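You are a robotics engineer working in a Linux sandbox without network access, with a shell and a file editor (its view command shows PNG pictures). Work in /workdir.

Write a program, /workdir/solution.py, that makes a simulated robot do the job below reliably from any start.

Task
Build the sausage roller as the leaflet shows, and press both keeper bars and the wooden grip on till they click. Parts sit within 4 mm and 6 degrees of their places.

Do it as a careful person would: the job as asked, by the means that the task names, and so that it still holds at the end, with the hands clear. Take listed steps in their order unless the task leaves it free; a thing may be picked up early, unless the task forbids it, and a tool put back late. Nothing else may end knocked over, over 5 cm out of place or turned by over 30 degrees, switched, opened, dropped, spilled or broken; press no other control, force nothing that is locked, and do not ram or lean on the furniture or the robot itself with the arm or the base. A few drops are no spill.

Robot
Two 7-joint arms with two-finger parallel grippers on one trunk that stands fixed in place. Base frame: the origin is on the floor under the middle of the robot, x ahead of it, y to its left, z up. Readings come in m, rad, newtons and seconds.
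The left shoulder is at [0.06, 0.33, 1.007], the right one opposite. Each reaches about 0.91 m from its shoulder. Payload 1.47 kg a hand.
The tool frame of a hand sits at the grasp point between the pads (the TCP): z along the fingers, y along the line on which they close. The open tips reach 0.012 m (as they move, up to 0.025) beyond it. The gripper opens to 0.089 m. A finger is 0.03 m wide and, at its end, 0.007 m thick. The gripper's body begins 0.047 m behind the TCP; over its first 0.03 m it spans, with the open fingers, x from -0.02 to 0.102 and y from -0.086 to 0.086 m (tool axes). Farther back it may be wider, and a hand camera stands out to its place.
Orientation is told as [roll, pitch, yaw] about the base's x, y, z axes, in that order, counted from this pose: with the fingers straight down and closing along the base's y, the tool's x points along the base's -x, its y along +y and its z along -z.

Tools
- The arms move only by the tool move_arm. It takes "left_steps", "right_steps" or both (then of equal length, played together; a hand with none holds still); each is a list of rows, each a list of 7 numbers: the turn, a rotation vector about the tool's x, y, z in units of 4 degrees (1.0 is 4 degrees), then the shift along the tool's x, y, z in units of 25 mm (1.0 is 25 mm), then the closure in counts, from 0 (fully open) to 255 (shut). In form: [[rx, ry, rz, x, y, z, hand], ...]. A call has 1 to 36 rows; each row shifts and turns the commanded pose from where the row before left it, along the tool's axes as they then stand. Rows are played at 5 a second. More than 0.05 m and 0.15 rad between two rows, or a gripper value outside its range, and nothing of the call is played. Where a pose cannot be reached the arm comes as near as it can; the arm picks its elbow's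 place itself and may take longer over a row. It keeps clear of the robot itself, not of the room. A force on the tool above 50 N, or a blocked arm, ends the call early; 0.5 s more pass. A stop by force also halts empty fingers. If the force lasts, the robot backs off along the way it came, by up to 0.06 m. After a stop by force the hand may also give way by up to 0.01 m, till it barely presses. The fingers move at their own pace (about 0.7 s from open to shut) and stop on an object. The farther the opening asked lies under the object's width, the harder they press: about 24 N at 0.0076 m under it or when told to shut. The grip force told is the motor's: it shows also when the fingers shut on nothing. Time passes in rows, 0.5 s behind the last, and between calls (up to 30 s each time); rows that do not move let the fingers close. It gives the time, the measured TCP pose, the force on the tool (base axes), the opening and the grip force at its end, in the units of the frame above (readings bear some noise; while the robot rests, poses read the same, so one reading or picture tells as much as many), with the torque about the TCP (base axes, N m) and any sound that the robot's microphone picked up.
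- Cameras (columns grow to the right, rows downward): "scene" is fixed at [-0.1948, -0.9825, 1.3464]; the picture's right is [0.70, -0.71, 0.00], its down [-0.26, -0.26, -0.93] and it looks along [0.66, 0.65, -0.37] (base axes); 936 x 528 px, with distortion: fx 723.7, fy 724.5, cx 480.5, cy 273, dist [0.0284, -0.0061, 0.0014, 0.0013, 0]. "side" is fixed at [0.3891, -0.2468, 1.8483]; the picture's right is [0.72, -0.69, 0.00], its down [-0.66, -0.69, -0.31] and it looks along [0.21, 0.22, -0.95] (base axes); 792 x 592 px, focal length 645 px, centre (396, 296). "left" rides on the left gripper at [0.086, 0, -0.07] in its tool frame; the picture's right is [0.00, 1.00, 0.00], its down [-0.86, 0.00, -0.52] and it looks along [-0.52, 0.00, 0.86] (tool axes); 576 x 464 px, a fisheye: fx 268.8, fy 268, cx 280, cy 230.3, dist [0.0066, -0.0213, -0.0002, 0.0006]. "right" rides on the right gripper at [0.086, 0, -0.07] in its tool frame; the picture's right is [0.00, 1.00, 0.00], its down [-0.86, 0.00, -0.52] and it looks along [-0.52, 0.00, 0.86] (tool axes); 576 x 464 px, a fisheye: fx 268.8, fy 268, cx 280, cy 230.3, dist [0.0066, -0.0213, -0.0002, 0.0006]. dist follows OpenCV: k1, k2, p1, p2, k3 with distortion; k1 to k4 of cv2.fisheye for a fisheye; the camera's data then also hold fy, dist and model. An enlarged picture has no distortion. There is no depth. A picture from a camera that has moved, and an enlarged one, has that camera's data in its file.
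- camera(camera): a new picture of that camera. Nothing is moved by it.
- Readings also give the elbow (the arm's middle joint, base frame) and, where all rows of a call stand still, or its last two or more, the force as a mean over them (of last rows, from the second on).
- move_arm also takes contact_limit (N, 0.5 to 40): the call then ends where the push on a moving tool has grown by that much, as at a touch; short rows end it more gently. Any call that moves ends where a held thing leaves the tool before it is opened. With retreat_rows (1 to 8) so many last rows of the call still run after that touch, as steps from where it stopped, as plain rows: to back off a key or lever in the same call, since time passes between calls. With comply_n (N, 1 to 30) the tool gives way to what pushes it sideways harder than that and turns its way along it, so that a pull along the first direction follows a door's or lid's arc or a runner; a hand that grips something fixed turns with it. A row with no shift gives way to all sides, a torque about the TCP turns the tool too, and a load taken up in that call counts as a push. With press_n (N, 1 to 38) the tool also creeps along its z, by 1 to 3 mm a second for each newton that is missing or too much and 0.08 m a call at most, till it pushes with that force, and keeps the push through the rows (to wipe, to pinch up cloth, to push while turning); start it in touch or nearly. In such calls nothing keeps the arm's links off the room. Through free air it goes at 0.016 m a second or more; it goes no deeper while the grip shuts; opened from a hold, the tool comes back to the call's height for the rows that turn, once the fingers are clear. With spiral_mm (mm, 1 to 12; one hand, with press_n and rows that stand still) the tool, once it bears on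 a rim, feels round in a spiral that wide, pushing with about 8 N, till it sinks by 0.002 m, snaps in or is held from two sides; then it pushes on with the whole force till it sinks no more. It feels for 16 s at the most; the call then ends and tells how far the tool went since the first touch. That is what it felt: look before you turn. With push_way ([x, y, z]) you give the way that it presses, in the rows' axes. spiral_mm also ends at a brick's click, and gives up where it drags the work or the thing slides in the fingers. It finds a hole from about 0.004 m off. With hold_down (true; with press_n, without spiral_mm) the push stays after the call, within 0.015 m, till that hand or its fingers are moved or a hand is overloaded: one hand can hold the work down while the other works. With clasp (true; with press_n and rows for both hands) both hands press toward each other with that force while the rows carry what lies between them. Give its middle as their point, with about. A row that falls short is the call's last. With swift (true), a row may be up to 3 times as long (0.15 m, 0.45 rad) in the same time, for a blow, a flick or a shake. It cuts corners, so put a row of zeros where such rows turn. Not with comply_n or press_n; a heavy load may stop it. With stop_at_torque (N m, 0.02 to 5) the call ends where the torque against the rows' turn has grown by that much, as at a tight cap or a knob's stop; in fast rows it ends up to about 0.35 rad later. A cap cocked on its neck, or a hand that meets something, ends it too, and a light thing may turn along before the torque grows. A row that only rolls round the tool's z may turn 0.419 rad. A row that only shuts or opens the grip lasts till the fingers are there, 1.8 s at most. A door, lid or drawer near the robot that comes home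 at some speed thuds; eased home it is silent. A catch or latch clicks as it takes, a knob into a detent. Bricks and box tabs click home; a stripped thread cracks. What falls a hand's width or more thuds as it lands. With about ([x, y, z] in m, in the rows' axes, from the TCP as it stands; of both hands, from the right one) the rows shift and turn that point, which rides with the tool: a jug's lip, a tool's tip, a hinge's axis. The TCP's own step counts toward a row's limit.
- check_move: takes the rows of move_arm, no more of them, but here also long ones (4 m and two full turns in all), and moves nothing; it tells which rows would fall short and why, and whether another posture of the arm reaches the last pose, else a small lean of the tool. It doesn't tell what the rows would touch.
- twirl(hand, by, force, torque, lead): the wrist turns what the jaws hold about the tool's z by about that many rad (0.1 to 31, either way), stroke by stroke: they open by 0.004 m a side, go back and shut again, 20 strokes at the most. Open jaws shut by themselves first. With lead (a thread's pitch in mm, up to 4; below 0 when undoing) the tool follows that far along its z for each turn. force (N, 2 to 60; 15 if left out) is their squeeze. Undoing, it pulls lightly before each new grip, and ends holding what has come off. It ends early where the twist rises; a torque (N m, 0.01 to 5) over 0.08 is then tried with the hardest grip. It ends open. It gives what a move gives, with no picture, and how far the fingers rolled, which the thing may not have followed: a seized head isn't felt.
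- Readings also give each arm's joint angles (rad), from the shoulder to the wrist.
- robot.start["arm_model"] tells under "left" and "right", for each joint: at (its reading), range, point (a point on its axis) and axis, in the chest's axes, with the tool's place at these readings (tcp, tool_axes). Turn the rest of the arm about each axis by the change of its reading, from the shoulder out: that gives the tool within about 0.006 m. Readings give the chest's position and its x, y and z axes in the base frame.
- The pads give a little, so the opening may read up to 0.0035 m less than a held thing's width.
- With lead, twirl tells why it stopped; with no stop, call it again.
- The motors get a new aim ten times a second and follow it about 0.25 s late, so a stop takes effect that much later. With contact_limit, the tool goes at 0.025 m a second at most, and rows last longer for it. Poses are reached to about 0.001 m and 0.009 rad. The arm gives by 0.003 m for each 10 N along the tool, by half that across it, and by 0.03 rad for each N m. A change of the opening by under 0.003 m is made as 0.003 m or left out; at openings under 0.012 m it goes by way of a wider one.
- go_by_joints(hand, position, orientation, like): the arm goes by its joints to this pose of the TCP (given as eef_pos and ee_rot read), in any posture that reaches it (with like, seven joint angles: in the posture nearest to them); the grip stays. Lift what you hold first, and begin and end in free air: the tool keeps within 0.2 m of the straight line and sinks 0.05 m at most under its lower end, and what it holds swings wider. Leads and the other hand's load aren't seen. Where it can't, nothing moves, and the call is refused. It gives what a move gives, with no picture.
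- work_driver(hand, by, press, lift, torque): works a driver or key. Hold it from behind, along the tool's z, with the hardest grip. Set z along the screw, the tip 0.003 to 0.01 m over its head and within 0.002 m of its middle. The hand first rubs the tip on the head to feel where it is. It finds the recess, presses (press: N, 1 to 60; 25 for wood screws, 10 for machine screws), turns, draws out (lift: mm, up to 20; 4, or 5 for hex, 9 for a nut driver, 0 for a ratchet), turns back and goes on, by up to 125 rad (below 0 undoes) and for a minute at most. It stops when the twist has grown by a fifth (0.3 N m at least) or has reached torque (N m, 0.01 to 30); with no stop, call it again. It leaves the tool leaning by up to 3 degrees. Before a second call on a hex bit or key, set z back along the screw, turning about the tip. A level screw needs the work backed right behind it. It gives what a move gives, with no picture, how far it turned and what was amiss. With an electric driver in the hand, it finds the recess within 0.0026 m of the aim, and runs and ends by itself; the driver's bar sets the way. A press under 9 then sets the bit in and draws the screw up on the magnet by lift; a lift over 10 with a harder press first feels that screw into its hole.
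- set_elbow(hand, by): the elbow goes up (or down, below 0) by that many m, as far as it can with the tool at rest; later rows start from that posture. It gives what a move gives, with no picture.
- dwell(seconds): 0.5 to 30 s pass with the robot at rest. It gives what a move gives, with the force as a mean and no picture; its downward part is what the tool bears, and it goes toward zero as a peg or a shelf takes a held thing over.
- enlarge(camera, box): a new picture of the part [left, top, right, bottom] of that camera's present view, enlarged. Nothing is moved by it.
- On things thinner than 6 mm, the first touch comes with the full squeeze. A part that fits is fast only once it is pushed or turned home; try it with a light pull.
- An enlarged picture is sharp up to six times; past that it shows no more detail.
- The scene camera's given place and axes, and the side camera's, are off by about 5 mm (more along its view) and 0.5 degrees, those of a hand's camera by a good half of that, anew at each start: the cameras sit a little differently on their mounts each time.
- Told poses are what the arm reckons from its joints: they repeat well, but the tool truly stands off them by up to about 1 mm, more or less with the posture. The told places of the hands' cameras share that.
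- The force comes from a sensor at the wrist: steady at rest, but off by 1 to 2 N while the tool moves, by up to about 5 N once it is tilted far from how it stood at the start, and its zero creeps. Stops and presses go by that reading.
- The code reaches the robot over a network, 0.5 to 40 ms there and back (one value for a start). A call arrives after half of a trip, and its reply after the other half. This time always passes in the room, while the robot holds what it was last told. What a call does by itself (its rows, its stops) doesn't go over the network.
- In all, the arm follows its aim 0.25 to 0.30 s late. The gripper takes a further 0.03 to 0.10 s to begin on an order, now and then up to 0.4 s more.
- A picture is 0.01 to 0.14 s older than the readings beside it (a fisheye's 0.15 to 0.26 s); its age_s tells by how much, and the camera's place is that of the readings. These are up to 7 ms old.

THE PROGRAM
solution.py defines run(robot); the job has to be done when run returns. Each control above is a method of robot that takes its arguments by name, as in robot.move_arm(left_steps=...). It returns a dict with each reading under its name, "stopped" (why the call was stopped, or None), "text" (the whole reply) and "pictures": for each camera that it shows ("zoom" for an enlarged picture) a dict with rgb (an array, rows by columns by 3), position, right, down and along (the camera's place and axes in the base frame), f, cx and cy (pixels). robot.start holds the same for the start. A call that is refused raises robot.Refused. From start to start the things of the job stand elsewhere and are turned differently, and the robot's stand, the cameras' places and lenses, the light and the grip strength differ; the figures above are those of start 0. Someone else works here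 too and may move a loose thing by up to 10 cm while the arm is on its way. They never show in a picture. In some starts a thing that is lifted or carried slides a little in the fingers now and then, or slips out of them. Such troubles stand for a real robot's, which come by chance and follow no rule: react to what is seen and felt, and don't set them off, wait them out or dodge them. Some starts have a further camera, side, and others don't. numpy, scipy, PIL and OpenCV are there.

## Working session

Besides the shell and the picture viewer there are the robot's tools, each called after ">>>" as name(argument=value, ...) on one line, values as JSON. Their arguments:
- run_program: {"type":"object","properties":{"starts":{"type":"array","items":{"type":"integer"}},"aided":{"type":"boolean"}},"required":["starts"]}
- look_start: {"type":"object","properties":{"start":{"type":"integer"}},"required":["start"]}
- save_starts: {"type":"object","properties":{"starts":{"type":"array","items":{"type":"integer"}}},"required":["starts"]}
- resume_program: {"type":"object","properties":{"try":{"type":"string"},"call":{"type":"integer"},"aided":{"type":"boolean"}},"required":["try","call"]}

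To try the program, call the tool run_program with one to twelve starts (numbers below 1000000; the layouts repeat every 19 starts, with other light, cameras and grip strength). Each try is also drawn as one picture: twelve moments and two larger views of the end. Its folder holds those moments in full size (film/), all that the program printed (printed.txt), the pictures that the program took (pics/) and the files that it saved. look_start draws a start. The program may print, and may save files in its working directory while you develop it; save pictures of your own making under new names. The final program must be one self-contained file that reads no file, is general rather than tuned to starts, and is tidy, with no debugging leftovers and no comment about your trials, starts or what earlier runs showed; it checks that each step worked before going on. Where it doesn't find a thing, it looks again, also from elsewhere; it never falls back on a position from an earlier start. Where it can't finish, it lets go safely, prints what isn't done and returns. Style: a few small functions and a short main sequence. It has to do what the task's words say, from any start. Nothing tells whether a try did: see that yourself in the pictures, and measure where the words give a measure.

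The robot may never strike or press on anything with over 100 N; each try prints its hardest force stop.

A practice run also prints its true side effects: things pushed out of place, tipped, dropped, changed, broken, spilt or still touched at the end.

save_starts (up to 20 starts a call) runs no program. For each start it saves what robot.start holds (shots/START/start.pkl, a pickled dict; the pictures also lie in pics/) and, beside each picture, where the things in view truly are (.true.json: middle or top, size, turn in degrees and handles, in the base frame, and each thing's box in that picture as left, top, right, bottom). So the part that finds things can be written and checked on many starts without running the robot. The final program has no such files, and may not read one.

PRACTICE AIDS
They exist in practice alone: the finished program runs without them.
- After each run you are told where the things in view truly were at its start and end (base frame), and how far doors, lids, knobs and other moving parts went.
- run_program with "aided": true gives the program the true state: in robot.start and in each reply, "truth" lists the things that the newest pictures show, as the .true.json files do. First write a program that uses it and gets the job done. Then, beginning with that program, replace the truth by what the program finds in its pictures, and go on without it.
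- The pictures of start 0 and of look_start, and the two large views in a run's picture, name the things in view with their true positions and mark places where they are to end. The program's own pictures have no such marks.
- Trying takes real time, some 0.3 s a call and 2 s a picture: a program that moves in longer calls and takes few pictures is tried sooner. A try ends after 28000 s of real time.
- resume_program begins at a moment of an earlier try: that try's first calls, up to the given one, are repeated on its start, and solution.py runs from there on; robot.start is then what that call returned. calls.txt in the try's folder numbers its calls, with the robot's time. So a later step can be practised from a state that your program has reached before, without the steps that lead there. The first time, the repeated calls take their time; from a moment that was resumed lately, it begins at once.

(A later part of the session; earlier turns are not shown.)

```bash
cd /workdir && cat src/e_find.py
```

```text
# Finding things

PARTS = ("rail", "roller", "bar", "grip")
# The scores from which a thing is worth a closer look, and from which it is surely there.
LIKELY = {"frame": 0.35, "rail tray": 0.6, "roller tray": 0.6, "rail": 0.38, "bar": 0.5, "roller": 0.45, "grip": 0.5}
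SURE = {"frame": 0.6, "rail": 0.62, "bar": 0.82, "roller": 0.57, "grip": 0.62}
LIFTS = (10, 20, 30, 40, 50)


class Bench:
    """What is known of the things on the table."""

    def __init__(self, robot):
        self.arms = [Arm(robot, "left"), Arm(robot, "right")]
        self.frame, self.surveyed, self.drawn_near = None, False, False
        self.trays, self.loose, self.filled, self.snags, self.doubted = [], [], [], [], []

    def seated(self, seat):
        return Thing(SEATS[seat][0], self.frame.T @ SEATS[seat][1])

    def built(self):
        return [self.frame, *map(self.seated, self.filled)]

    def things(self, but=None):
        return [thing for thing in self.built() + self.trays + self.loose + self.snags if thing is not but]

    def hands(self, but):
        return [Thing("hand", arm.T, shape=hand_shape(arm.width)) for arm in self.arms if arm is not but]

    def missing(self, *kinds):
        return [seat for seat, (kind, _) in enumerate(SEATS) if kind in kinds and seat not in self.filled]

    def due(self):
        """The kind of part that the leaflet asks for next."""
        return SEATS[self.missing(*PARTS)[0]][0]

    def sure(self, *kinds):
        return [part for part in self.loose if part.kind in kinds and part.score > SURE[part.kind]]

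    def lacks(self, kind):
        return len(self.sure(kind)) < len(self.missing(kind))

    def support(self, spot):
        """The height of the table or tray floor at a spot."""
        return TABLE + 4 * any(tray.distance(np.array([[spot[0], spot[1], TABLE + 2]])) < 0 for tray in self.trays)

    def add(self, part):
        """Note a part that was seen; of those that exclude each other, or are too many, the surest stay."""
        for seat in self.missing("rail", "roller"):
            if part.kind == SEATS[seat][0] and part.score > SURE[part.kind] and apart(part, self.seated(seat)) < 4:
                return self.filled.append(seat)
        part.score -= 0.03 * (part.doubt == PERCHED) + 0.07 * sum(apart(part, other) < 12 for other in self.doubted)
        parts, self.loose = sorted([*self.loose, part], key=lambda part: SURE[part.kind] - part.score), []
        for part in parts:
            room = sum(other.kind == part.kind for other in self.loose) < len(self.missing(part.kind))
            if room and not clashes(part, self.built() + self.loose):
                self.loose.append(part)


def apart(a, b, view=None):
    """How far the ends of two parts of a kind lie from each other, in space or in a view's pixels."""
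    p, q = (view.pixels(part.ends()) if view else part.ends() for part in (a, b))
    return min(norm(p - q[::k], axis=1).max() for k in SIGNS) if a.kind == b.kind else np.inf


def clashes(part, things, gap=-2.5):
    """Whether a part cannot be where it seems to be; the grip may, for it goes over a peg."""
    return part.kind != "grip" and overlaps(part, things, gap)


def rests_on(part, things):
    """Whether both halves of a part lie low or on one of the things, and neither in the table."""
    reach, core = BODY[part.kind][2] + 4, part.core()
    borne = [half[:, 2].min() < TABLE + 22 + reach or any(thing.distance(half, reach) < reach for thing in things)
             for half in (core[:26], core[-26:])]
    return (all(borne) or part.kind == "grip") and core[:, 2].min() > TABLE + BODY[part.kind][1] - 5


def detect(bench, view, kind, lifts=(0,)):
    """What looks like a thing of this kind on the table under a view, or so high above it; the surest first."""
    found, eye = [], view.T[:3, 3]
    for (_, rest, heights), lift in product([rest for rest in RESTS if rest[0] == kind], lifts):
        for score, T in search(view, kind, rest, heights, TABLE + 2 + lift):
            if score > LIKELY[kind]:
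                rise = 0 if lift else (bench.support(T[:, 3]) if kind in PARTS else TABLE) - TABLE - 2
                T = pose(rise * (eye - T[:3, 3]) / (eye - T[:3, 3])[2]) @ T
                found.append(fit([view], kind, T, PERCHED if lift else LYING, heading(T)))
                found[-1].score = (found[-1].score + score) / 2
    return sorted((thing for thing in found if thing.score > LIKELY[kind]), key=SCORE, reverse=True)


def scan(bench, arm, T, kinds, lifts):
    """Look over the table from a tool pose for the parts that are lacking, at each through a closer picture."""
    arm.travel(T, 150, rest=3)
    view = arm.look(bench.built())
    for kind in filter(bench.lacks, kinds):
        tried = []
        for part in detect(bench, view, kind, lifts):
            known = bench.built() + bench.sure(*PARTS)
            if bench.lacks(kind) and len(tried) < 4 + len(bench.missing(kind)) and not clashes(part, known, -6):
                if all(apart(part, other, view) > 9 for other in known + tried):
                    tried.append(part)
                    closer = arm.look(known, part.T[:3, 3], 2.2 * HALF_LENGTH[kind] + 40)
                    part = locate([closer], part, known + bench.trays + bench.snags)
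                    if part.score > SURE[kind] - 0.15 and rests_on(part, bench.things()):
                        bench.add(part)


def over_middle(arm):
    return camera_over([600, 20 * arm.outward], 320, 180 - 30 * arm.outward)


def level(T):
    return pose([*T[:2, 3], TABLE], heading(T))


def find_frame(bench, arm):
    """Look for the frame from over the middle of the table, then from each side."""
    for shift in (0, 150, -120):
        arm.travel(pose(shift * arm.outward * Y) @ over_middle(arm), 150, rest=3)
        view = arm.look()
        frames = []
        for frame in detect(bench, view, "frame")[:3] + [bench.frame] * bool(bench.frame):
            screened = View(view.data, arm.mount, view.screens + [(SHAPES[SEATS[seat][0]], frame.T @ SEATS[seat][1])
                                                                  for seat in bench.filled])
            frames.append(refit([screened], "frame", level(frame.T), LYING if arm.calibrated else FREE))
        frame = max(frames, key=SCORE, default=None)
        if frame and frame.score > 0.55:
            bench.frame = Thing("frame", level(frame.T), LYING)
            return view
    raise Trouble("the frame was not found")


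def calibrate(bench, arm):
    """Find how the hand's camera sits on its mount, from four different views of the frame."""
    views = [arm.look(), find_frame(bench, arm)]
    for yaw in (-120, 60):
        spot = bench.frame.T[:2, 3] + [-50, 40 * arm.outward]
        arm.go(pose([min(spot[0], 630), spot[1], TABLE + 190], pointing(0, 0, 180 + yaw * arm.outward)), rest=3)
        views.append(arm.look())
    arm.park()
    told = views[0].T
    for reach in (14, 14, 8, 4):
        frame = fit(views, "frame", bench.frame.T, (9, 9, 0.01, 0.01, 0.01, 3), reach=reach,
                    mount_spread=(3, 3, 4, 0.3, 0.3, 0.3))
        bench.frame.T = frame.T
    if frame.score < 0.6:
        raise Trouble(f"the {arm.side} camera could not be calibrated")
    arm.mount, arm.calibrated = inv(told) @ views[0].T, True


def find_trays(bench):
    """One tray stands on each side; which is which shows by their sizes."""
    views = [arm.look() for arm in bench.arms]
    sides = [[tray for kind in ("rail tray", "roller tray") for tray in detect(bench, view, kind)] for view in views]
    pairs = [pair for pair in product(*sides) if pair[0].kind != pair[1].kind]
    bench.trays = list(max(pairs, key=lambda pair: pair[0].score + pair[1].score, default=bench.trays))


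def review_rollers(bench, arm):
    """Till a bar keeps them down, a falling part may knock rollers out of their notches."""
    for seat in bench.filled[:]:
        if SEATS[seat][0] == "roller" and len(bench.missing("bar")) == 2:
            roller = bench.seated(seat)
            view = arm.look(bench.built()[:3], roller.T[:3, 3], 230)
            if evidence([view], fit([view], "roller", roller.T, 6 * [0.6])) < 0.5:
                bench.filled.remove(seat)


def survey(bench):
    """Find the frame, the trays and the loose parts afresh, and hunt for those that are due if any are lacking."""
    left, right = bench.arms
    for arm in bench.arms:
        if not arm.calibrated:
            calibrate(bench, arm)
    find_trays(bench)
    find_frame(bench, left)
    review_rollers(bench, left)
    bench.loose, due = [], [bench.due()]
    first = [(left, left.home), (right, right.home), (left, over_middle(left))]
    others = [(right, pose([60, -80, 0]) @ over_middle(right)), (left, pose([60, 130, 0]) @ over_middle(left)),
              *((arm, pose([40, 180 * arm.outward, 0]) @ arm.home) for arm in bench.arms)]
    for places, kinds, lifts in ((first, PARTS, [0]), (first[::-1], due, LIFTS), (others, due, [0, *LIFTS])):
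        for arm, T in places:
            if any(map(bench.lacks, kinds)):
                bench.arms[arm is left].park()
                scan(bench, arm, arm.drawn_in(T), kinds, lifts)
    if not bench.snags:
        bench.snags = [Thing("holder", rail.T @ pose([x, 0, -11]), shape=box_shape(6, 6, 9))
                       for rail in bench.sure("rail") for x in both(71) if rail.T[2, 2] > 0.95]
    for arm in bench.arms:
        arm.park()
    bench.surveyed = True
```

```bash
cd /workdir && cat src/f_job.py
```

```text
# Handling

ENTRY = {"rail": 40, "roller": 12, "bar": 10, "grip": 24}
HELD = (3, 0.5, 3, 1, 3, 1)
SEEN_AGAIN = (3, 3, 0.5, 0.1, 0.1, 1)
LAID = {"rail": [pose(20 * Z), pose(2 * Z, turn(90 * X))], "bar": [pose(7 * Z, turn(k * X)) for k in (0, 90, 180)],
        "roller": [pose(11 * Z)], "grip": [pose(13.3 * Z), pose(33 * Z, UPRIGHT)]}
ON_ITS_SIDE = pose([600, 0, TABLE + 110], turn(90 * Z) @ turn(90 * X))


def close_views(arm, kind, T, screens):
    """Pictures of a part at the hand: a whole one, and enlarged ones of its ends."""
    spots, size = ([T[:3, 3]], 100) if kind == "grip" else (carry(T, 0.88 * ends(kind)), 80)
    return [arm.look(screens), *(arm.look(screens, spot, size) for spot in spots)]


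def ease(arm, *targets, limit=6):
    """Move slowly till something is touched. Gives how far above the last target the hand is."""
    arm.move(*targets, step=2.5, contact_limit=limit, rest=1)
    return (arm.T - targets[-1])[2, 3]


def make_way(bench, arm):
    """Send the other hand home unless it holds something, and this one too if its joints are wound up."""
    for other in bench.arms:
        if not other.kind and (other is not arm or abs(arm.joints[0]) > 100 or abs(arm.joints[2]) > 75):
            other.park()


def pick(bench, part, plan):
    """Grasp a part after a close look at it. Gives the plan as it then stands."""
    arm, others = plan.arm, bench.things(part)
    make_way(bench, arm)
    for _ in range(3):
        arm.open_to(plan.opening)
        arm.travel(plan.take @ pose(-45 * Z), 120, rest=3)
        seen = locate(close_views(arm, part.kind, part.T, others + bench.hands(arm)), part, others)
        if seen.score < SURE[part.kind] - 0.15:
            raise Trouble(f"a {part.kind} is not where it was seen")
        if seen.score > SURE[part.kind]:
            bench.doubted = [other for other in bench.doubted if other is not part]
        part.T, part.doubt, before = seen.T, seen.doubt, plan.take
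        plan = plan_transfer([arm], part, plan.goal, others, bench.hands(arm), plan.waiting, plan.cost + 12)
        if plan is None:
            raise (Trouble if any(arm.kind for arm in bench.arms) else NewPlan)(f"a {part.kind} cannot be grasped")
        if norm(untwist(inv(before) @ plan.take)) < 20:
            break
    arm.open_to(plan.opening)
    arm.settle(plan.take @ pose(-30 * Z), [25 * Z], 0.8)
    shallow = carry(plan.take, hand_points(plan.opening))[:, 2].min() < bench.support(part.T[:, 3]) + 3
    if ease(arm, raised(plan.take, -3 * shallow), limit=5) > 2.5 + 3 * shallow:
        bench.snags.append(Thing("snag", arm.T @ pose(tip_of(arm.width) * Z), shape=box_shape(3, arm.width / 2 + 7, 1)))
        raise Trouble(f"something is in the way of a {part.kind}")
    arm.grip(max(plan.width - 9, 0))
    if not arm.holds() or arm.width > plan.width + 4:
        raise Trouble(f"the grasp missed a {part.kind}")
    bench.loose = [other for other in bench.loose if other is not part]
    arm.kind, arm.held, arm.origin = part.kind, inv(arm.T) @ part.T, [part.T] * (part.doubt == LYING)
    return plan


def carry_to(bench, arm, target):
    """Lift the held part, and carry it so high that it clears everything even if it tips a little."""
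    tips = carry(arm.held, ends(arm.kind))
    hang = max((tips @ -T[2, :3]).max() for T in (arm.aim, target)) + 0.15 * norm(tips, axis=1).max()
    top = max([TABLE + 54, *(part.ends()[:, 2].max() for part in bench.loose)])
    if arm.move(raised(arm.aim, 25), step=8, contact_limit=8):
        let_go(arm, arm.width + 8)
        raise Trouble("a part does not come up")
    arm.travel(target, top - TABLE + 10 + hang + BODY[arm.kind][2], rest=3)


def let_go(arm, opening):
    arm.grip(opening)
    arm.kind = None
    arm.go(arm.aim @ pose(-45 * Z), step=10, rest=3)


def hand_over(bench, first, goal):
    """Bring the held part to the meeting place, where the other hand takes it. Gives that hand's plan."""
    giver = first.arm
    taker = bench.arms[giver is bench.arms[0]]
    carry_to(bench, giver, first.give)
    part = Thing(giver.kind, giver.T @ giver.held, FREE)
    with suppress(Trouble):
        part.T = find_held(giver, close_views(giver, part.kind, part.T, [])).T
    plan = plan_transfer([taker], part, goal, bench.things(), bench.hands(taker), limit=30)
    if plan is None:
        raise Trouble(f"a {part.kind} cannot be handed over")
    plan = pick(bench, part, plan)
    let_go(giver, giver.width + 12)
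    giver.park()
    return plan


def fetch(bench, part, plan, goal):
    """Take a part, by way of the other hand if the plan says so. Gives the plan of the hand that then has it."""
    plan = pick(bench, part, plan)
    return plan if plan.goal is goal else hand_over(bench, plan, goal)


def best_place(bench, arm, places, lift, avoided):
    """Of these places for the held part the best that has room: its cost, the tool's pose and the opening."""
    kind, best = arm.kind, (40, None, None)
    for place in places:
        tools = raised(place, lift) @ likenesses(kind) @ inv(arm.held)
        efforts = arm.effort(tools)
        if efforts.min() < best[0] and not overlaps(Thing(kind, place), avoided, BODY[kind][2] - BODY[kind][1] + 8):
            efforts += 6 * overlaps(Thing(kind, raised(place, 4)), bench.trays, 3)
            cost, T, opening = stance(tools, efforts, arm.width, bench.things(), (8, 4, 2.5), best[0])
            best = best if T is None else (cost, raised(T, -lift), opening)
    return best


def places_for(bench, arm):
    """Where the held part may be laid, the best first: back where it lay, or on a free spot, turned any way."""
    taken = bench.built() + bench.loose + bench.snags
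    grid = spots((640, 600, 680, 720), np.arange(150, 500, 25) * arm.outward)
    floors = [*(pose([*spot, bench.support(spot)]) for spot in grid),
              *(tray.T @ pose([0, y, 4]) for tray in bench.trays for y in range(-100, 101, 25))]
    for lift in (5, 15, 50):
        options = [best_place(bench, arm, [floor @ spun(yaw * Z) @ rest for floor in floors], lift, taken)
                   for yaw, rest in product(range(0, 360, 45), LAID[arm.kind])]
        options = [best_place(bench, arm, arm.origin, lift, []), *sorted(options, key=lambda option: option[0])]
        if options := [(T, opening) for _, T, opening in options if T is not None]:
            return options
    raise Trouble(f"there is no place for a {arm.kind}")


def set_down(bench, arm, goal=None):
    """Lay the held part down, if possible so that it can go from there to its goal."""
    kind, options = arm.kind, places_for(bench, arm)
    T, opening = next((option for option in options[:8] if goal is None
                       or plan_route(bench.arms, Thing(kind, option[0] @ arm.held), goal, bench.things())), options[0])
    carry_to(bench, arm, raised(T, 30))
    ease(arm, raised(T, -3), limit=4)
    let_go(arm, opening)
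    bench.loose.append(Thing(kind, T @ arm.held, LYING))


def tips_on(spot, axes):
    """The tool pose that sets the lowest corner of the shut fingers on a spot."""
    return pose(spot, axes) @ pose([14 * np.sign(axes[2, 0].round(2)), 0, -tip_of(0)])


def bear_down(arm, force, way=0 * X):
    """Press straight down with this force, at a standstill or while going some way."""
    arm.move(pose(way) @ arm.aim, step=2.5, rest=7, press_n=force, push_way=(-Z @ arm.T[:3, :3]).tolist())


def back_off(arm):
    arm.move(raised(arm.aim, 45), step=6, rest=3)
    arm.aim = arm.T


def drag(bench, part, way):
    """Draw a part along under the tips of the shut fingers."""
    top = raised(part.T, BODY[part.kind][1] + 3)[:3, 3]
    poses = np.array([tips_on(top, pointing(0, lean, yaw)) for lean, yaw in product((0, 20, 40), range(0, 360, 20))])
    (_, T, _), arm = min(((stance(poses, arm.effort(poses), 0, bench.things(part), (2.5,), 40), arm)
                          for arm in bench.arms), key=lambda option: option[0][0])
    if T is None:
        raise Trouble(f"a {part.kind} is out of reach")
    make_way(bench, arm)
    arm.open_to(0)
    arm.travel(raised(T, 30), 120, rest=3)
    ease(arm, raised(T, -7), limit=3)
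    bear_down(arm, 5, way)
    back_off(arm)


def slide(bench, thing, way):
    """Slide a thing some way, in a pinch if there is room for one."""
    if plan := plan_transfer(bench.arms, thing, thing.T, bench.things(thing), limit=45):
        arm = pick(bench, thing, plan).arm
        arm.kind = None
        arm.move(pose(way + Z) @ arm.aim, step=2.5, contact_limit=20, rest=2)
        let_go(arm, arm.width + 5)
    elif thing.kind in PARTS:
        drag(bench, thing, way)
    bench.surveyed = False


def way_out(bench, part):
    """The way to slide a part so that it can be grasped; if none shows, a long one toward the middle of the reach."""
    kind, others, best = part.kind, bench.things(part), (99, -20 * X)
    fixed = [thing for thing in others if thing not in bench.loose]
    for yaw in range(0, 360, 45):
        way, toll = heading(part.T) @ turn(yaw * Z) @ X, 0
        for front in range(3, 111, 3):
            distance = front - BODY[kind][2] + BODY[kind][1]
            ahead, moved = (Thing(kind, pose(d * way) @ part.T) for d in (front, distance))
            if overlaps(ahead, fixed, -1.5) or way[0] < 0 and moved.T[0, 3] < bench.frame.T[0, 3] - 90:
                break
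            toll = max(toll, 6 * overlaps(ahead, others, -1.5))
            if distance >= 9 and (distance < 21 or front % 9 == 0):
                plan = plan_transfer(bench.arms, moved, moved.T, others, limit=min(best[0] - toll - distance / 20, 20))
                cost = plan.cost + distance / 20 if plan else 40 + abs(moved.T[0, 3] - 640) / 20 - min(distance, 50) / 20
                best = min(best, (cost + toll, distance * way), key=lambda option: option[0])
    return best[1]


def shift(bench, part, goal):
    """Move a part that cannot go to its goal from where it lies: turn it on its side, lay it elsewhere or slide it."""
    others, upside_down = bench.things(part), part.kind == "bar" and part.T[2, 2] < -0.7
    if upside_down and (plan := plan_route(bench.arms, part, ON_ITS_SIDE, others)):
        arm = fetch(bench, part, plan, ON_ITS_SIDE).arm
    elif plan := plan_transfer(bench.arms, part, part.T, others):
        arm = pick(bench, part, plan).arm
    else:
        return slide(bench, part, way_out(bench, part))
    arm.origin = []
    set_down(bench, arm, goal)


# Assembling

def find_held(arm, views):
    """Where the held part is; it may have slid or turned in the fingers."""
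    kind, best = arm.kind, Thing(arm.kind, arm.T @ arm.held, score=0)
    for sink, slid, tilt in product((0, 8), (0, *both(10)), (0, *both(8, 16))):
        start = arm.T @ pose([slid, 0, sink + 15], turn(tilt * Y)) @ pose(-15 * Z) @ arm.held
        part = fit(views, kind, fit(views, kind, start, HELD, arm.T[:3, :3]).T, HELD, arm.T[:3, :3])
        best = max(best, part, key=SCORE)
        if best.score > 0.68:
            break
    if best.score < 0.5:
        raise Trouble(f"the held {kind} is not seen")
    arm.held = inv(arm.T) @ best.T
    return best


def astray(bench, views, part, place):
    """How far the part's ends are off a place in the frame's axes, with the frame seen anew: across, and up."""
    for view in views:
        view.screens += [(thing.shape, thing.T) for thing in [part, *bench.built()[1:]]]
    frame = fit(views, "frame", level(bench.frame.T), SEEN_AGAIN)
    if frame.score < 0.55:
        raise Trouble("the frame is not where it was seen")
    bench.frame.T = frame.T
    off = part.ends() - carry(frame.T @ place, ends(part.kind))
    return norm(off[:, :2], axis=1).max(), off[:, 2].max()


def align(bench, arm, kind, place):
    """Bring the held part to a place in the frame's axes, by sight."""
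    for attempt in range(4):
        views = close_views(arm, kind, arm.T @ arm.held, [])
        miss, _ = astray(bench, views, find_held(arm, views), place)
        if miss > 0.6 or not attempt:
            arm.settle(bench.frame.T @ place @ inv(arm.held), carry(arm.held, ends(kind)))
        if attempt and miss < 1.5:
            break


def is_seated(bench, arm, kind, seat):
    """Whether the hand's camera shows a part in the seat."""
    views = close_views(arm, kind, bench.frame.T @ seat, [])
    part = fit(views, kind, bench.frame.T @ seat, (2, 2, 2, 1, 1, 1))
    across, up = astray(bench, views, part, seat)
    return part.score > 0.5 and across < 3.5 and up < 7


def slanted(end, back, height, angle):
    """A rail's pose against its seat, with the foot of one end drawn back and raised, and the other end higher."""
    foot = np.array([109.5 * end, 0, -20])
    return pose(foot + [-back * end, 0, height], turn(angle * end * Y)) @ pose(-foot)


def enter_rail(bench, arm, seat, overshoot):
    """One end goes into its slot first and up against the post; then the other end has room."""
    end = np.sign(arm.held[0, 0])
    align(bench, arm, "rail", seat @ slanted(end, 3, 46, 3))
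    start = arm.aim @ arm.held @ inv(slanted(end, 3, 46, 3))
    stages = [(3, 35, 3), (-overshoot, 35, 3), (-overshoot, 35, 1.5), (-overshoot, 35, 0), (0.4, 30, 0), (0.4, 1, 0)]
    return ease(arm, *(start @ slanted(end, *stage) @ inv(arm.held) for stage in stages))


def insert(bench, arm, kind, seat):
    """Lower the held part into its seat; where it catches, lift it and try a little to one side."""
    sideways = heading(arm.aim)[:, 0] @ bench.frame.T[:3, :3]
    for attempt, offset in enumerate((0, 1.3, -1.3, 0, 2.6, -2.6)):
        if kind == "rail":
            short = enter_rail(bench, arm, seat, 0.2 + 0.25 * attempt)
        else:
            align(bench, arm, kind, pose(offset * sideways + (ENTRY[kind] + 5) * Z) @ seat)
            short = ease(arm, raised(arm.aim, -ENTRY[kind] - 4.5))
        if short < (8 if kind == "grip" else 4) and is_seated(bench, arm, kind, seat):
            return
        arm.go(raised(arm.aim, ENTRY[kind] + 10 - short), step=5, rest=3)
    raise Trouble(f"a {kind} does not go into its seat")


def press_home(arm, part):
    """Press straight down on a part's middle with the shut fingers till there is a click, unless it stands too high."""
    touch = tips_on(raised(part.T, 7 if part.kind == "bar" else 33)[:3, 3], arm.aim[:3, :3])
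    arm.grip(0)
    arm.settle(raised(touch, 22), [25 * Z], 1)
    if ease(arm, touch, limit=3) > (5.5 if part.kind == "bar" else 10) and not arm.clicked:
        raise Trouble(f"a {part.kind} stands too high to be pressed")
    for force in (24, 30, 37):
        if not arm.clicked:
            bear_down(arm, force)
    back_off(arm)


def in_frame(bench, part):
    return (abs(carry(inv(bench.frame.T), part.core())[:, :2]) < [100, 130]).all(1).any()


def choose(bench, kind, goal):
    """A loose part for a goal and its first transfer. Gives None where something had to be moved first."""
    parts = sorted((part for part in bench.loose if part.kind == kind or in_frame(bench, part)),
                   key=lambda part: (part.score < SURE[part.kind], not in_frame(bench, part),
                                     -round(part.T[2, 3] / 15), part.T[0, 3]))
    if not parts:
        raise Trouble(f"no {kind} was found")
    awkward = 2.5 if kind in ("rail", "bar") and not bench.drawn_near else 30
    if not plan_transfer(bench.arms, Thing(kind, goal), goal, bench.built(), limit=awkward):
        bench.drawn_near = True
        return slide(bench, bench.frame, -30 * X)
    for part in parts[:1] if in_frame(bench, parts[0]) else parts:
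        if plan := part.kind == kind and plan_route(bench.arms, part, goal, bench.things(part)):
            bench.doubted.append(part)
            return part, plan
    bench.doubted.append(parts[0])
    return shift(bench, parts[0], goal if parts[0].kind == kind else None)


def install(bench, kind):
    """Put a part of this kind into the farthest seat that lacks one, or take a step toward that."""
    shoulder = bench.arms[kind == "roller"].shoulder
    index = max(bench.missing(kind), key=lambda seat: norm(bench.seated(seat).T[:3, 3] - shoulder))
    goal = bench.seated(index).T
    if not (choice := choose(bench, kind, goal)):
        return
    plan = fetch(bench, *choice, goal)
    arm, options = plan.arm, goal @ likenesses(kind)
    seat = inv(bench.frame.T) @ options[np.argmin(norm((options - plan.give @ arm.held)[:, :3, :3], axis=(1, 2)))]
    carry_to(bench, arm, raised(plan.give, ENTRY[kind] + 14))
    arm.clicked = False
    insert(bench, arm, kind, seat)
    let_go(arm, plan.release)
    if not is_seated(bench, arm, kind, seat):
        raise Trouble(f"a {kind} did not stay in its seat")
    if kind in ("bar", "grip"):
        press_home(arm, bench.seated(index))
        if not arm.clicked:  # A bar looks the same upside down, but clicks only one way up.
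            return bench.loose.append(Thing(kind, bench.seated(index).T @ spun(180 * X * (kind == "bar")), LYING))
    bench.filled.append(index)


def withdraw(bench):
    """Set down whatever is held, and bring both hands home."""
    for arm in sorted(bench.arms, key=lambda arm: bool(arm.kind)):
        arm.play([], rest=1)
        if arm.kind and arm.holds():
            set_down(bench, arm)
        elif arm.T[2, 3] < TABLE + 150:
            let_go(arm, arm.width + 8)
        arm.kind = None
        arm.park()


def run(robot):
    bench, stages = Bench(robot), []
    while bench.missing(*PARTS) and stages.count(len(bench.filled)) < 12:
        stages.append(len(bench.filled))
        try:
            if not bench.surveyed:
                withdraw(bench)
                survey(bench)
            with suppress(NewPlan):
                install(bench, bench.due())
        except (Trouble, robot.Refused) as trouble:
            print(f"Looking again: {trouble}")
            bench.surveyed = False
    for _ in range(3):
        with suppress(Trouble, robot.Refused):
            withdraw(bench)
            break
    todo = ", ".join(SEATS[seat][0] for seat in bench.missing(*PARTS))
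    print(f"Not fitted: {todo}." if todo else "The sausage roller is built.")
```

```bash
cd /workdir; ls runs | tail -20; cat devtail.py; cat sm.py; sed -n 815,860p runs/021_start25/log.txt
```

```text
017_start9
018_start10
018_start3
019_start1
019_start10
019_start15
020_start10
020_start22
020_start25
020_start27
020_start28
020_start30
020_start31
020_start32
021_start10
021_start16
021_start2
021_start25
021_start31
021_start32


# ---- development only
import pickle, time, traceback, os
np.set_printoptions(suppress=True, linewidth=200, precision=2)
_log = None; _n = [0]; _bench = [None]
def note(*a):
    global _log
    if _log is None: _log = open('log.txt', 'w')
    print(*a, file=_log, flush=True)
def _p(T): return '(%.1f,%.1f,%.1f|%.1f,%.1f,%.1f)' % (*T[:3, 3], *Rotation.from_matrix(T[:3, :3]).as_euler('xyz', degrees=True))
def _t(T): return '(%.1f,%.1f,%.1f|%.1f,%.1f,%.1f)' % (*T[:3, 3], *angles_of(T))
class _Robot:
    def __init__(s, r): s.r, s.start, s.Refused, s.last = r, r.start, r.Refused, r.start
    def __getattr__(s, name):
        def call(**kw):
            _n[0] += 1
            if _n[0] > 1300: raise RuntimeError('too many calls')
            rep = s.last = getattr(s.r, name)(**kw)
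            if name not in ('camera', 'enlarge', 'check_move'):
                side = 'left' if 'left_steps' in kw or kw.get('hand') == 'left' else 'right'
                T = pose(1000 * np.array(rep[side + '_eef_pos']), pointing(*np.degrees(rep[side + '_ee_rot'])))
                extra = {k: v for k, v in rep.items() if not k.startswith(('left', 'right', 'chest', 'stopped')) and k not in ('t', 'text', 'pictures', 'truth', 'stopped')}
                lines = [l for l in rep['text'].split('\n') if l.strip() and not l.startswith(('left', 'right', 'chest', 't:', 'stopped'))]
                note('  #%d t%.0f %s n%d %s w%.1f F%s' % (_n[0], rep['t'], side[0], len(kw.get(side + '_steps', [])), _t(T), 1000 * rep[side + '_grip_width'], np.round(rep[side + '_force'], 1)), 'q' + ','.join('%d' % q for q in np.degrees(rep[side + '_joint angles'])),
                     ' '.join(k[:5] + str(v) for k, v in kw.items() if 'steps' not in k), (rep['stopped'] or '').replace("the force on the tool changed by as much as was asked; the commanded pose now lies on the row's line, as far along as the tool got", 'TOUCH'), extra or '', ' | '.join(lines)[:300])
            return rep
        return call
View.n = 0
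_look = Arm.look
def _look2(self, screens=(), around=None, size=None):
    v = _look(self, screens, around, size); v.n = _n[0]
    pickle.dump(dict(v.data, T=self.T, width=self.width, mount=self.mount, screens=[(t.kind, t.T) for t in screens], truth=self.robot.last.get('truth')), open('v%03d.pkl' % _n[0], 'wb'))
    return v
Arm.look = _look2
_fit = fit; _quiet = [0]; _fits = []
def fit(views, kind, T, *a, **k):
    r = _fit(views, kind, T, *a, **k)
    if not _quiet[0]:
        note('    fit', [v.n for v in views], kind, _p(r.T), 'moved', untwist(inv(T) @ r.T), '%.2f' % r.score)
        _fits.append(([v.n for v in views], kind, T, r.T)); pickle.dump(_fits, open('fits.pkl', 'wb'))
    return r
_refit = refit
def refit(views, kind, T, *a, **k):
    _quiet[0] += 1; r = _refit(views, kind, T, *a, **k); _quiet[0] -= 1
    if not _quiet[0]:
        note('    refit', [v.n for v in views], kind, _p(r.T), 'moved', untwist(inv(T) @ r.T), '%.2f' % r.score)
        _fits.append(([v.n for v in views], kind, T, r.T)); pickle.dump(_fits, open('fits.pkl', 'wb'))
    return r
_detect = detect
def detect(bench, view, *a, **k):
    _quiet[0] += 1; r = _detect(bench, view, *a, **k); _quiet[0] -= 1
    note('    detect', view.n, *a, ' '.join('(%.0f,%.0f,%.0f|%.0f)%.2f' % (*t.T[:3, 3], bearing(t.T[:3, 0]), t.score) for t in r[:7]))
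    return r
_locate = locate
def locate(views, part, things):
    _quiet[0] += 1; r = _locate(views, part, things); _quiet[0] -= 1
    note('    locate', [v.n for v in views], part.kind, _p(r.T), 'from', _p(part.T), '%.2f' % r.score, 'P' * (r.doubt == PERCHED))
    _fits.append(([v.n for v in views], part.kind, part.T, r.T)); pickle.dump(_fits, open('fits.pkl', 'wb'))
    return r
_evidence = evidence
def evidence(views, part):
    r = _evidence(views, part)
    if not _quiet[0]: note('    evidence %.2f' % r)
    return r
_astray = astray
def astray(*a):
    r = _astray(*a); note('    astray %.1f %.1f' % r); return r
_ease = ease
def ease(*a, **k):
    r = _ease(*a, **k); note('    short %.1f' % r); return r
_init = Trouble.__init__
def _tr(self, *a): note('TROUBLE', *a); _init(self, *a)
Trouble.__init__ = _tr
def _wrap(name):
    f = globals()[name]
    def g(*a, **k):
        note(name.upper(), *[x for x in a if isinstance(x, (str, int, float))], *[x.kind + _p(x.T) for x in a if isinstance(x, Thing)], '#%d' % _n[0])
        if a and isinstance(a[0], Bench):
            b = a[0]
            pickle.dump(dict(frame=b.frame and b.frame.T, trays=[(t.kind, t.T) for t in b.trays], loose=[(t.kind, t.T, t.doubt, t.score) for t in b.loose], filled=b.filled, mounts=[m.mount for m in b.arms], arms=[(m.kind, m.held, m.origin, m.closure) for m in b.arms], truth=b.arms[0].robot.last.get('truth')), open('state%03d.pkl' % _n[0], 'wb'))
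        r = f(*a, **k)
        if name == 'survey': note('LOOSE', b.filled, *['%s%s%.2f%s' % (x.kind, _p(x.T), x.score, 'P' * (x.doubt == PERCHED)) for x in b.loose])
        return r
    globals()[name] = g
for _name in ('install', 'pick', 'align', 'let_go', 'calibrate', 'scan', 'set_down', 'hand_over', 'slide', 'drag', 'review_rollers', 'shift', 'is_seated', 'press_home', 'withdraw', 'survey'):
    _wrap(_name)
_run = run
def run(robot):
    t = time.process_time()
    try: _run(_Robot(robot))
    except Exception as e:
        note(traceback.format_exc()); print('EXC', repr(e))
    print('calls', _n[0], 'cpu %.0f' % (time.process_time() - t))
# sm.py RUN_startK [from_call] [to_call]: summary of troubles, surveys, picks with truth
import sys,re,pickle,os
d='runs/'+sys.argv[1]; a=int(sys.argv[2]) if len(sys.argv)>2 else 0; b=int(sys.argv[3]) if len(sys.argv)>3 else 1e9; n=0; out=[]; prev=None
K={'rail':'side rail','roller':'steel','bar':'keeper','grip':'wooden'}
def tr(n,kind,p):
    for m in range(n,n+6):
        f=f'{d}/v{m:03d}.pkl'
        if os.path.exists(f):
            t=[t for t in pickle.load(open(f,'rb'))['truth'] or [] if K.get(kind,'frame') in t['name']]
            if t:
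                t=min(t,key=lambda t:sum((1000*c-q)**2 for c,q in zip(t['centre'],p))); return 'T(%d,%d,%d|y%d t%d)'%(*[round(1000*c) for c in t['centre']],t['yaw'],t['tilt'])
    return ''
trouble=True
for l in open(d+'/log.txt'):
    m=re.search(r'#(\d+)',l)
    if m: n=int(m[1])
    if not a<=n<=b: continue
    l=re.sub(r'(\d)\.\d(?=[,|)])',r'\1',l.rstrip()).replace('-0,','0,')
    if l.startswith('TROUBLE'): print('#%d'%n,l[8:110]); trouble=True
    elif l.startswith('LOOSE'):
        w=l.split('] '); parts=w[1].split() if len(w)>1 else []
        odd=[p for p in parts if p.endswith('P') or float(p[-4:])<0.6]; print('  #%d LOOSE'%n,w[0].count(',')+(len(w[0])>8),len(parts),*odd)
    elif l.startswith('PICK') and trouble:
        m=re.match(r'PICK (\w+)\(([^|]*)',l); print('  ',l[:60],tr(n,m[1],[float(x) for x in m[2].split(',')]))
    elif l.startswith(('HAND_OVER','SET_DOWN','SLIDE','SHIFT','DRAG','PRESS_HOME','PRETEND')): print('  ',l[:50])
    elif l.startswith('ALIGN'): trouble=False
    elif l.startswith('Traceback'): print('EXC')
  #605 t1048 r n3 (686.2,-72.9,841.7|-0.2,-0.9,-157.7) w28.9 F[ 0.   0.  -0.4] q30,51,-15,62,12,68,-5    
    fit [606, 607] grip (685.5,-74.6,806.6|-27.8,-89.7,-105.3) moved [-0.3   0.16 -0.26  0.    0.15  0.07] 0.79
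    fit [606, 607] grip (685.5,-74.6,806.6|-25.9,-89.7,-107.2) moved [-0.    0.   -0.    0.01  0.01 -0.01] 0.79
    fit [606, 607] frame (680.9,55.8,740.4|0.1,-0.0,-87.8) moved [ 0.23  0.15  0.43  0.05 -0.02 -0.03] 0.82
    astray 0.7 0.2
  #608 t1049 r n3 (686.2,-72.5,841.7|0.1,-1.3,-157.2) w28.9 F[ 0.2 -0.2 -0.3] q30,51,-15,61,12,69,-6    
  #609 t1050 r n3 (686.8,-71.7,841.3|0.1,-1.3,-157.2) w28.9 F[ 0.2 -0.2 -0.2] q30,52,-15,61,12,69,-6    
  #610 t1054 r n13 (686.1,-72.0,813.8|0.1,-0.9,-157.5) w28.9 F[ 0.  -0.3  1.8] q30,53,-14,63,12,65,-6 conta6   
    short 0.9
IS_SEATED grip #610
    fit [611, 612] grip (685.0,-74.3,778.4|-171.8,-89.5,39.0) moved [ 0.97 -0.51 -0.76  0.01 -0.55  0.13] 0.76
    fit [611, 612] frame (680.9,55.5,740.5|0.0,-0.0,-87.8) moved [ 0.23  0.01  0.5   0.03 -0.01  0.02] 0.83
    astray 1.2 0.9
LET_GO 36.5 #612
  #613 t1055 r n2 (686.2,-72.1,812.7|0.1,-0.9,-157.5) w35.9 F[ 0.1 -0.2  0. ] q30,53,-14,63,12,65,-6    
  #614 t1057 r n8 (686.3,-71.7,857.8|0.1,-0.9,-157.5) w35.9 F[ 0.1 -0.3 -0.2] q30,50,-14,60,11,70,-5    
IS_SEATED grip #614
    fit [615, 616] grip (685.3,-74.0,778.7|-133.1,-88.9,0.4) moved [ 1.15 -0.75 -0.18  0.01 -0.74  0.81] 0.79
    fit [615, 616] frame (680.9,56.0,740.8|0.0,-0.0,-87.8) moved [-0.43 -0.03  0.78  0.03 -0.01 -0.02] 0.80
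    astray 1.2 0.9
PRESS_HOME grip(685.8,-73.9,777.8|110.6,-90.0,161.5) #616
  #617 t1059 r n2 (686.2,-71.7,857.7|0.1,-0.9,-157.5) w0.0 F[ 0.2  0.  -0.3] q30,50,-14,60,11,70,-5    
  #618 t1060 r n4 (673.0,-79.0,856.9|0.1,-0.9,-157.5) w0.0 F[ 0.3  0.  -0.3] q31,46,-15,68,11,67,-6    
  #619 t1063 r n10 (674.1,-78.7,837.6|0.1,-0.9,-157.5) w0.0 F[ 0.  -0.2  0.6] q31,48,-14,69,11,65,-6 conta3 stopped in row 10 (right hand): TOUCH  
    short 2.1
  #620 t1065 r n8 (675.6,-78.1,837.1|0.0,0.1,-157.4) w0.0 F[-11.8  -4.7  25. ] q31,47,-14,70,11,63,-6 press24 push_[0.01599931734207142, -0.0019997426722988825, 0.9998700029873047]   
  #621 t1067 r n8 (675.9,-78.1,836.8|0.0,0.2,-157.4) w0.0 F[-15.   -5.8  30.1] q31,47,-14,70,11,63,-6 press30 push_[-0.0019999986666669337, 0.0, 0.9999980000006669]   
  #622 t1068 r n8 (678.9,-78.2,836.0|0.0,0.6,-157.4) w0.0 F[-0.4 -0.4  1.4] q31,47,-14,70,11,62,-6 press37 push_[-0.003999989333341866, 2.168404344971009e-19, 0.9999920000106668] stopped in row 3 (right hand): the force on the tool passed its limit at 50 N (the readings are from after the stop); the commanded pose is now the measured one {'heard': 'snap', 'stops so far': '1, the hardest at 50 N'} heard: snap | stops so far: 1, the hardest at 50 N
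  #623 t1071 r n11 (679.2,-77.6,880.2|0.1,0.6,-157.4) w0.0 F[ 0.2  0.1 -0.2] q30,45,-14,66,10,68,-5   {'stops so far': '1, the hardest at 50 N'} stops so far: 1, the hardest at 50 N
WITHDRAW #623
  #624 t1072 l n1 (572.4,349.6,981.2|-0.1,25.0,180.0) w88.9 F[ 0.  -1.3 -0.1] q-1,-7,0,132,1,30,-3   {'stops so far': '1, the hardest at 50 N'} stops so far: 1, the hardest at 50 N
  #625 t1073 r n1 (679.2,-77.6,880.1|0.1,0.6,-157.4) w0.0 F[ 0.2  0.1 -0.3] q30,45,-14,66,10,68,-5   {'stops so far': '1, the hardest at 50 N'} stops so far: 1, the hardest at 50 N
LET_GO 8.0 #625
  #626 t1074 r n2 (679.2,-77.6,880.1|0.1,0.6,-157.4) w8.2 F[ 0.   0.2 -0.4] q30,45,-14,66,10,68,-5   {'stops so far': '1, the hardest at 50 N'} stops so far: 1, the hardest at 50 N
  #627 t1076 r n8 (678.3,-77.7,925.4|0.1,0.6,-157.4) w8.2 F[ 0.2 -0.1 -0.1] q30,43,-14,61,10,74,-5   {'stops so far': '1, the hardest at 50 N'} stops so far: 1, the hardest at 50 N
  #628 t1077 r n1 (678.3,-77.7,925.3|0.1,0.6,-157.4) w8.2 F[ 0.1 -0.1 -0.2] q30,43,-14,61,10,74,-5   {'stops so far': '1, the hardest at 50 N'} stops so far: 1, the hardest at 50 N
  #629 t1080 r n12 (571.7,-350.0,979.6|-0.1,25.0,179.9) w88.5 F[ 0.4  0.  -0.5] q24,-8,-26,132,-4,30,1   {'stops so far': '1, the hardest at 50 N'} stops so far: 1, the hardest at 50 N
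```

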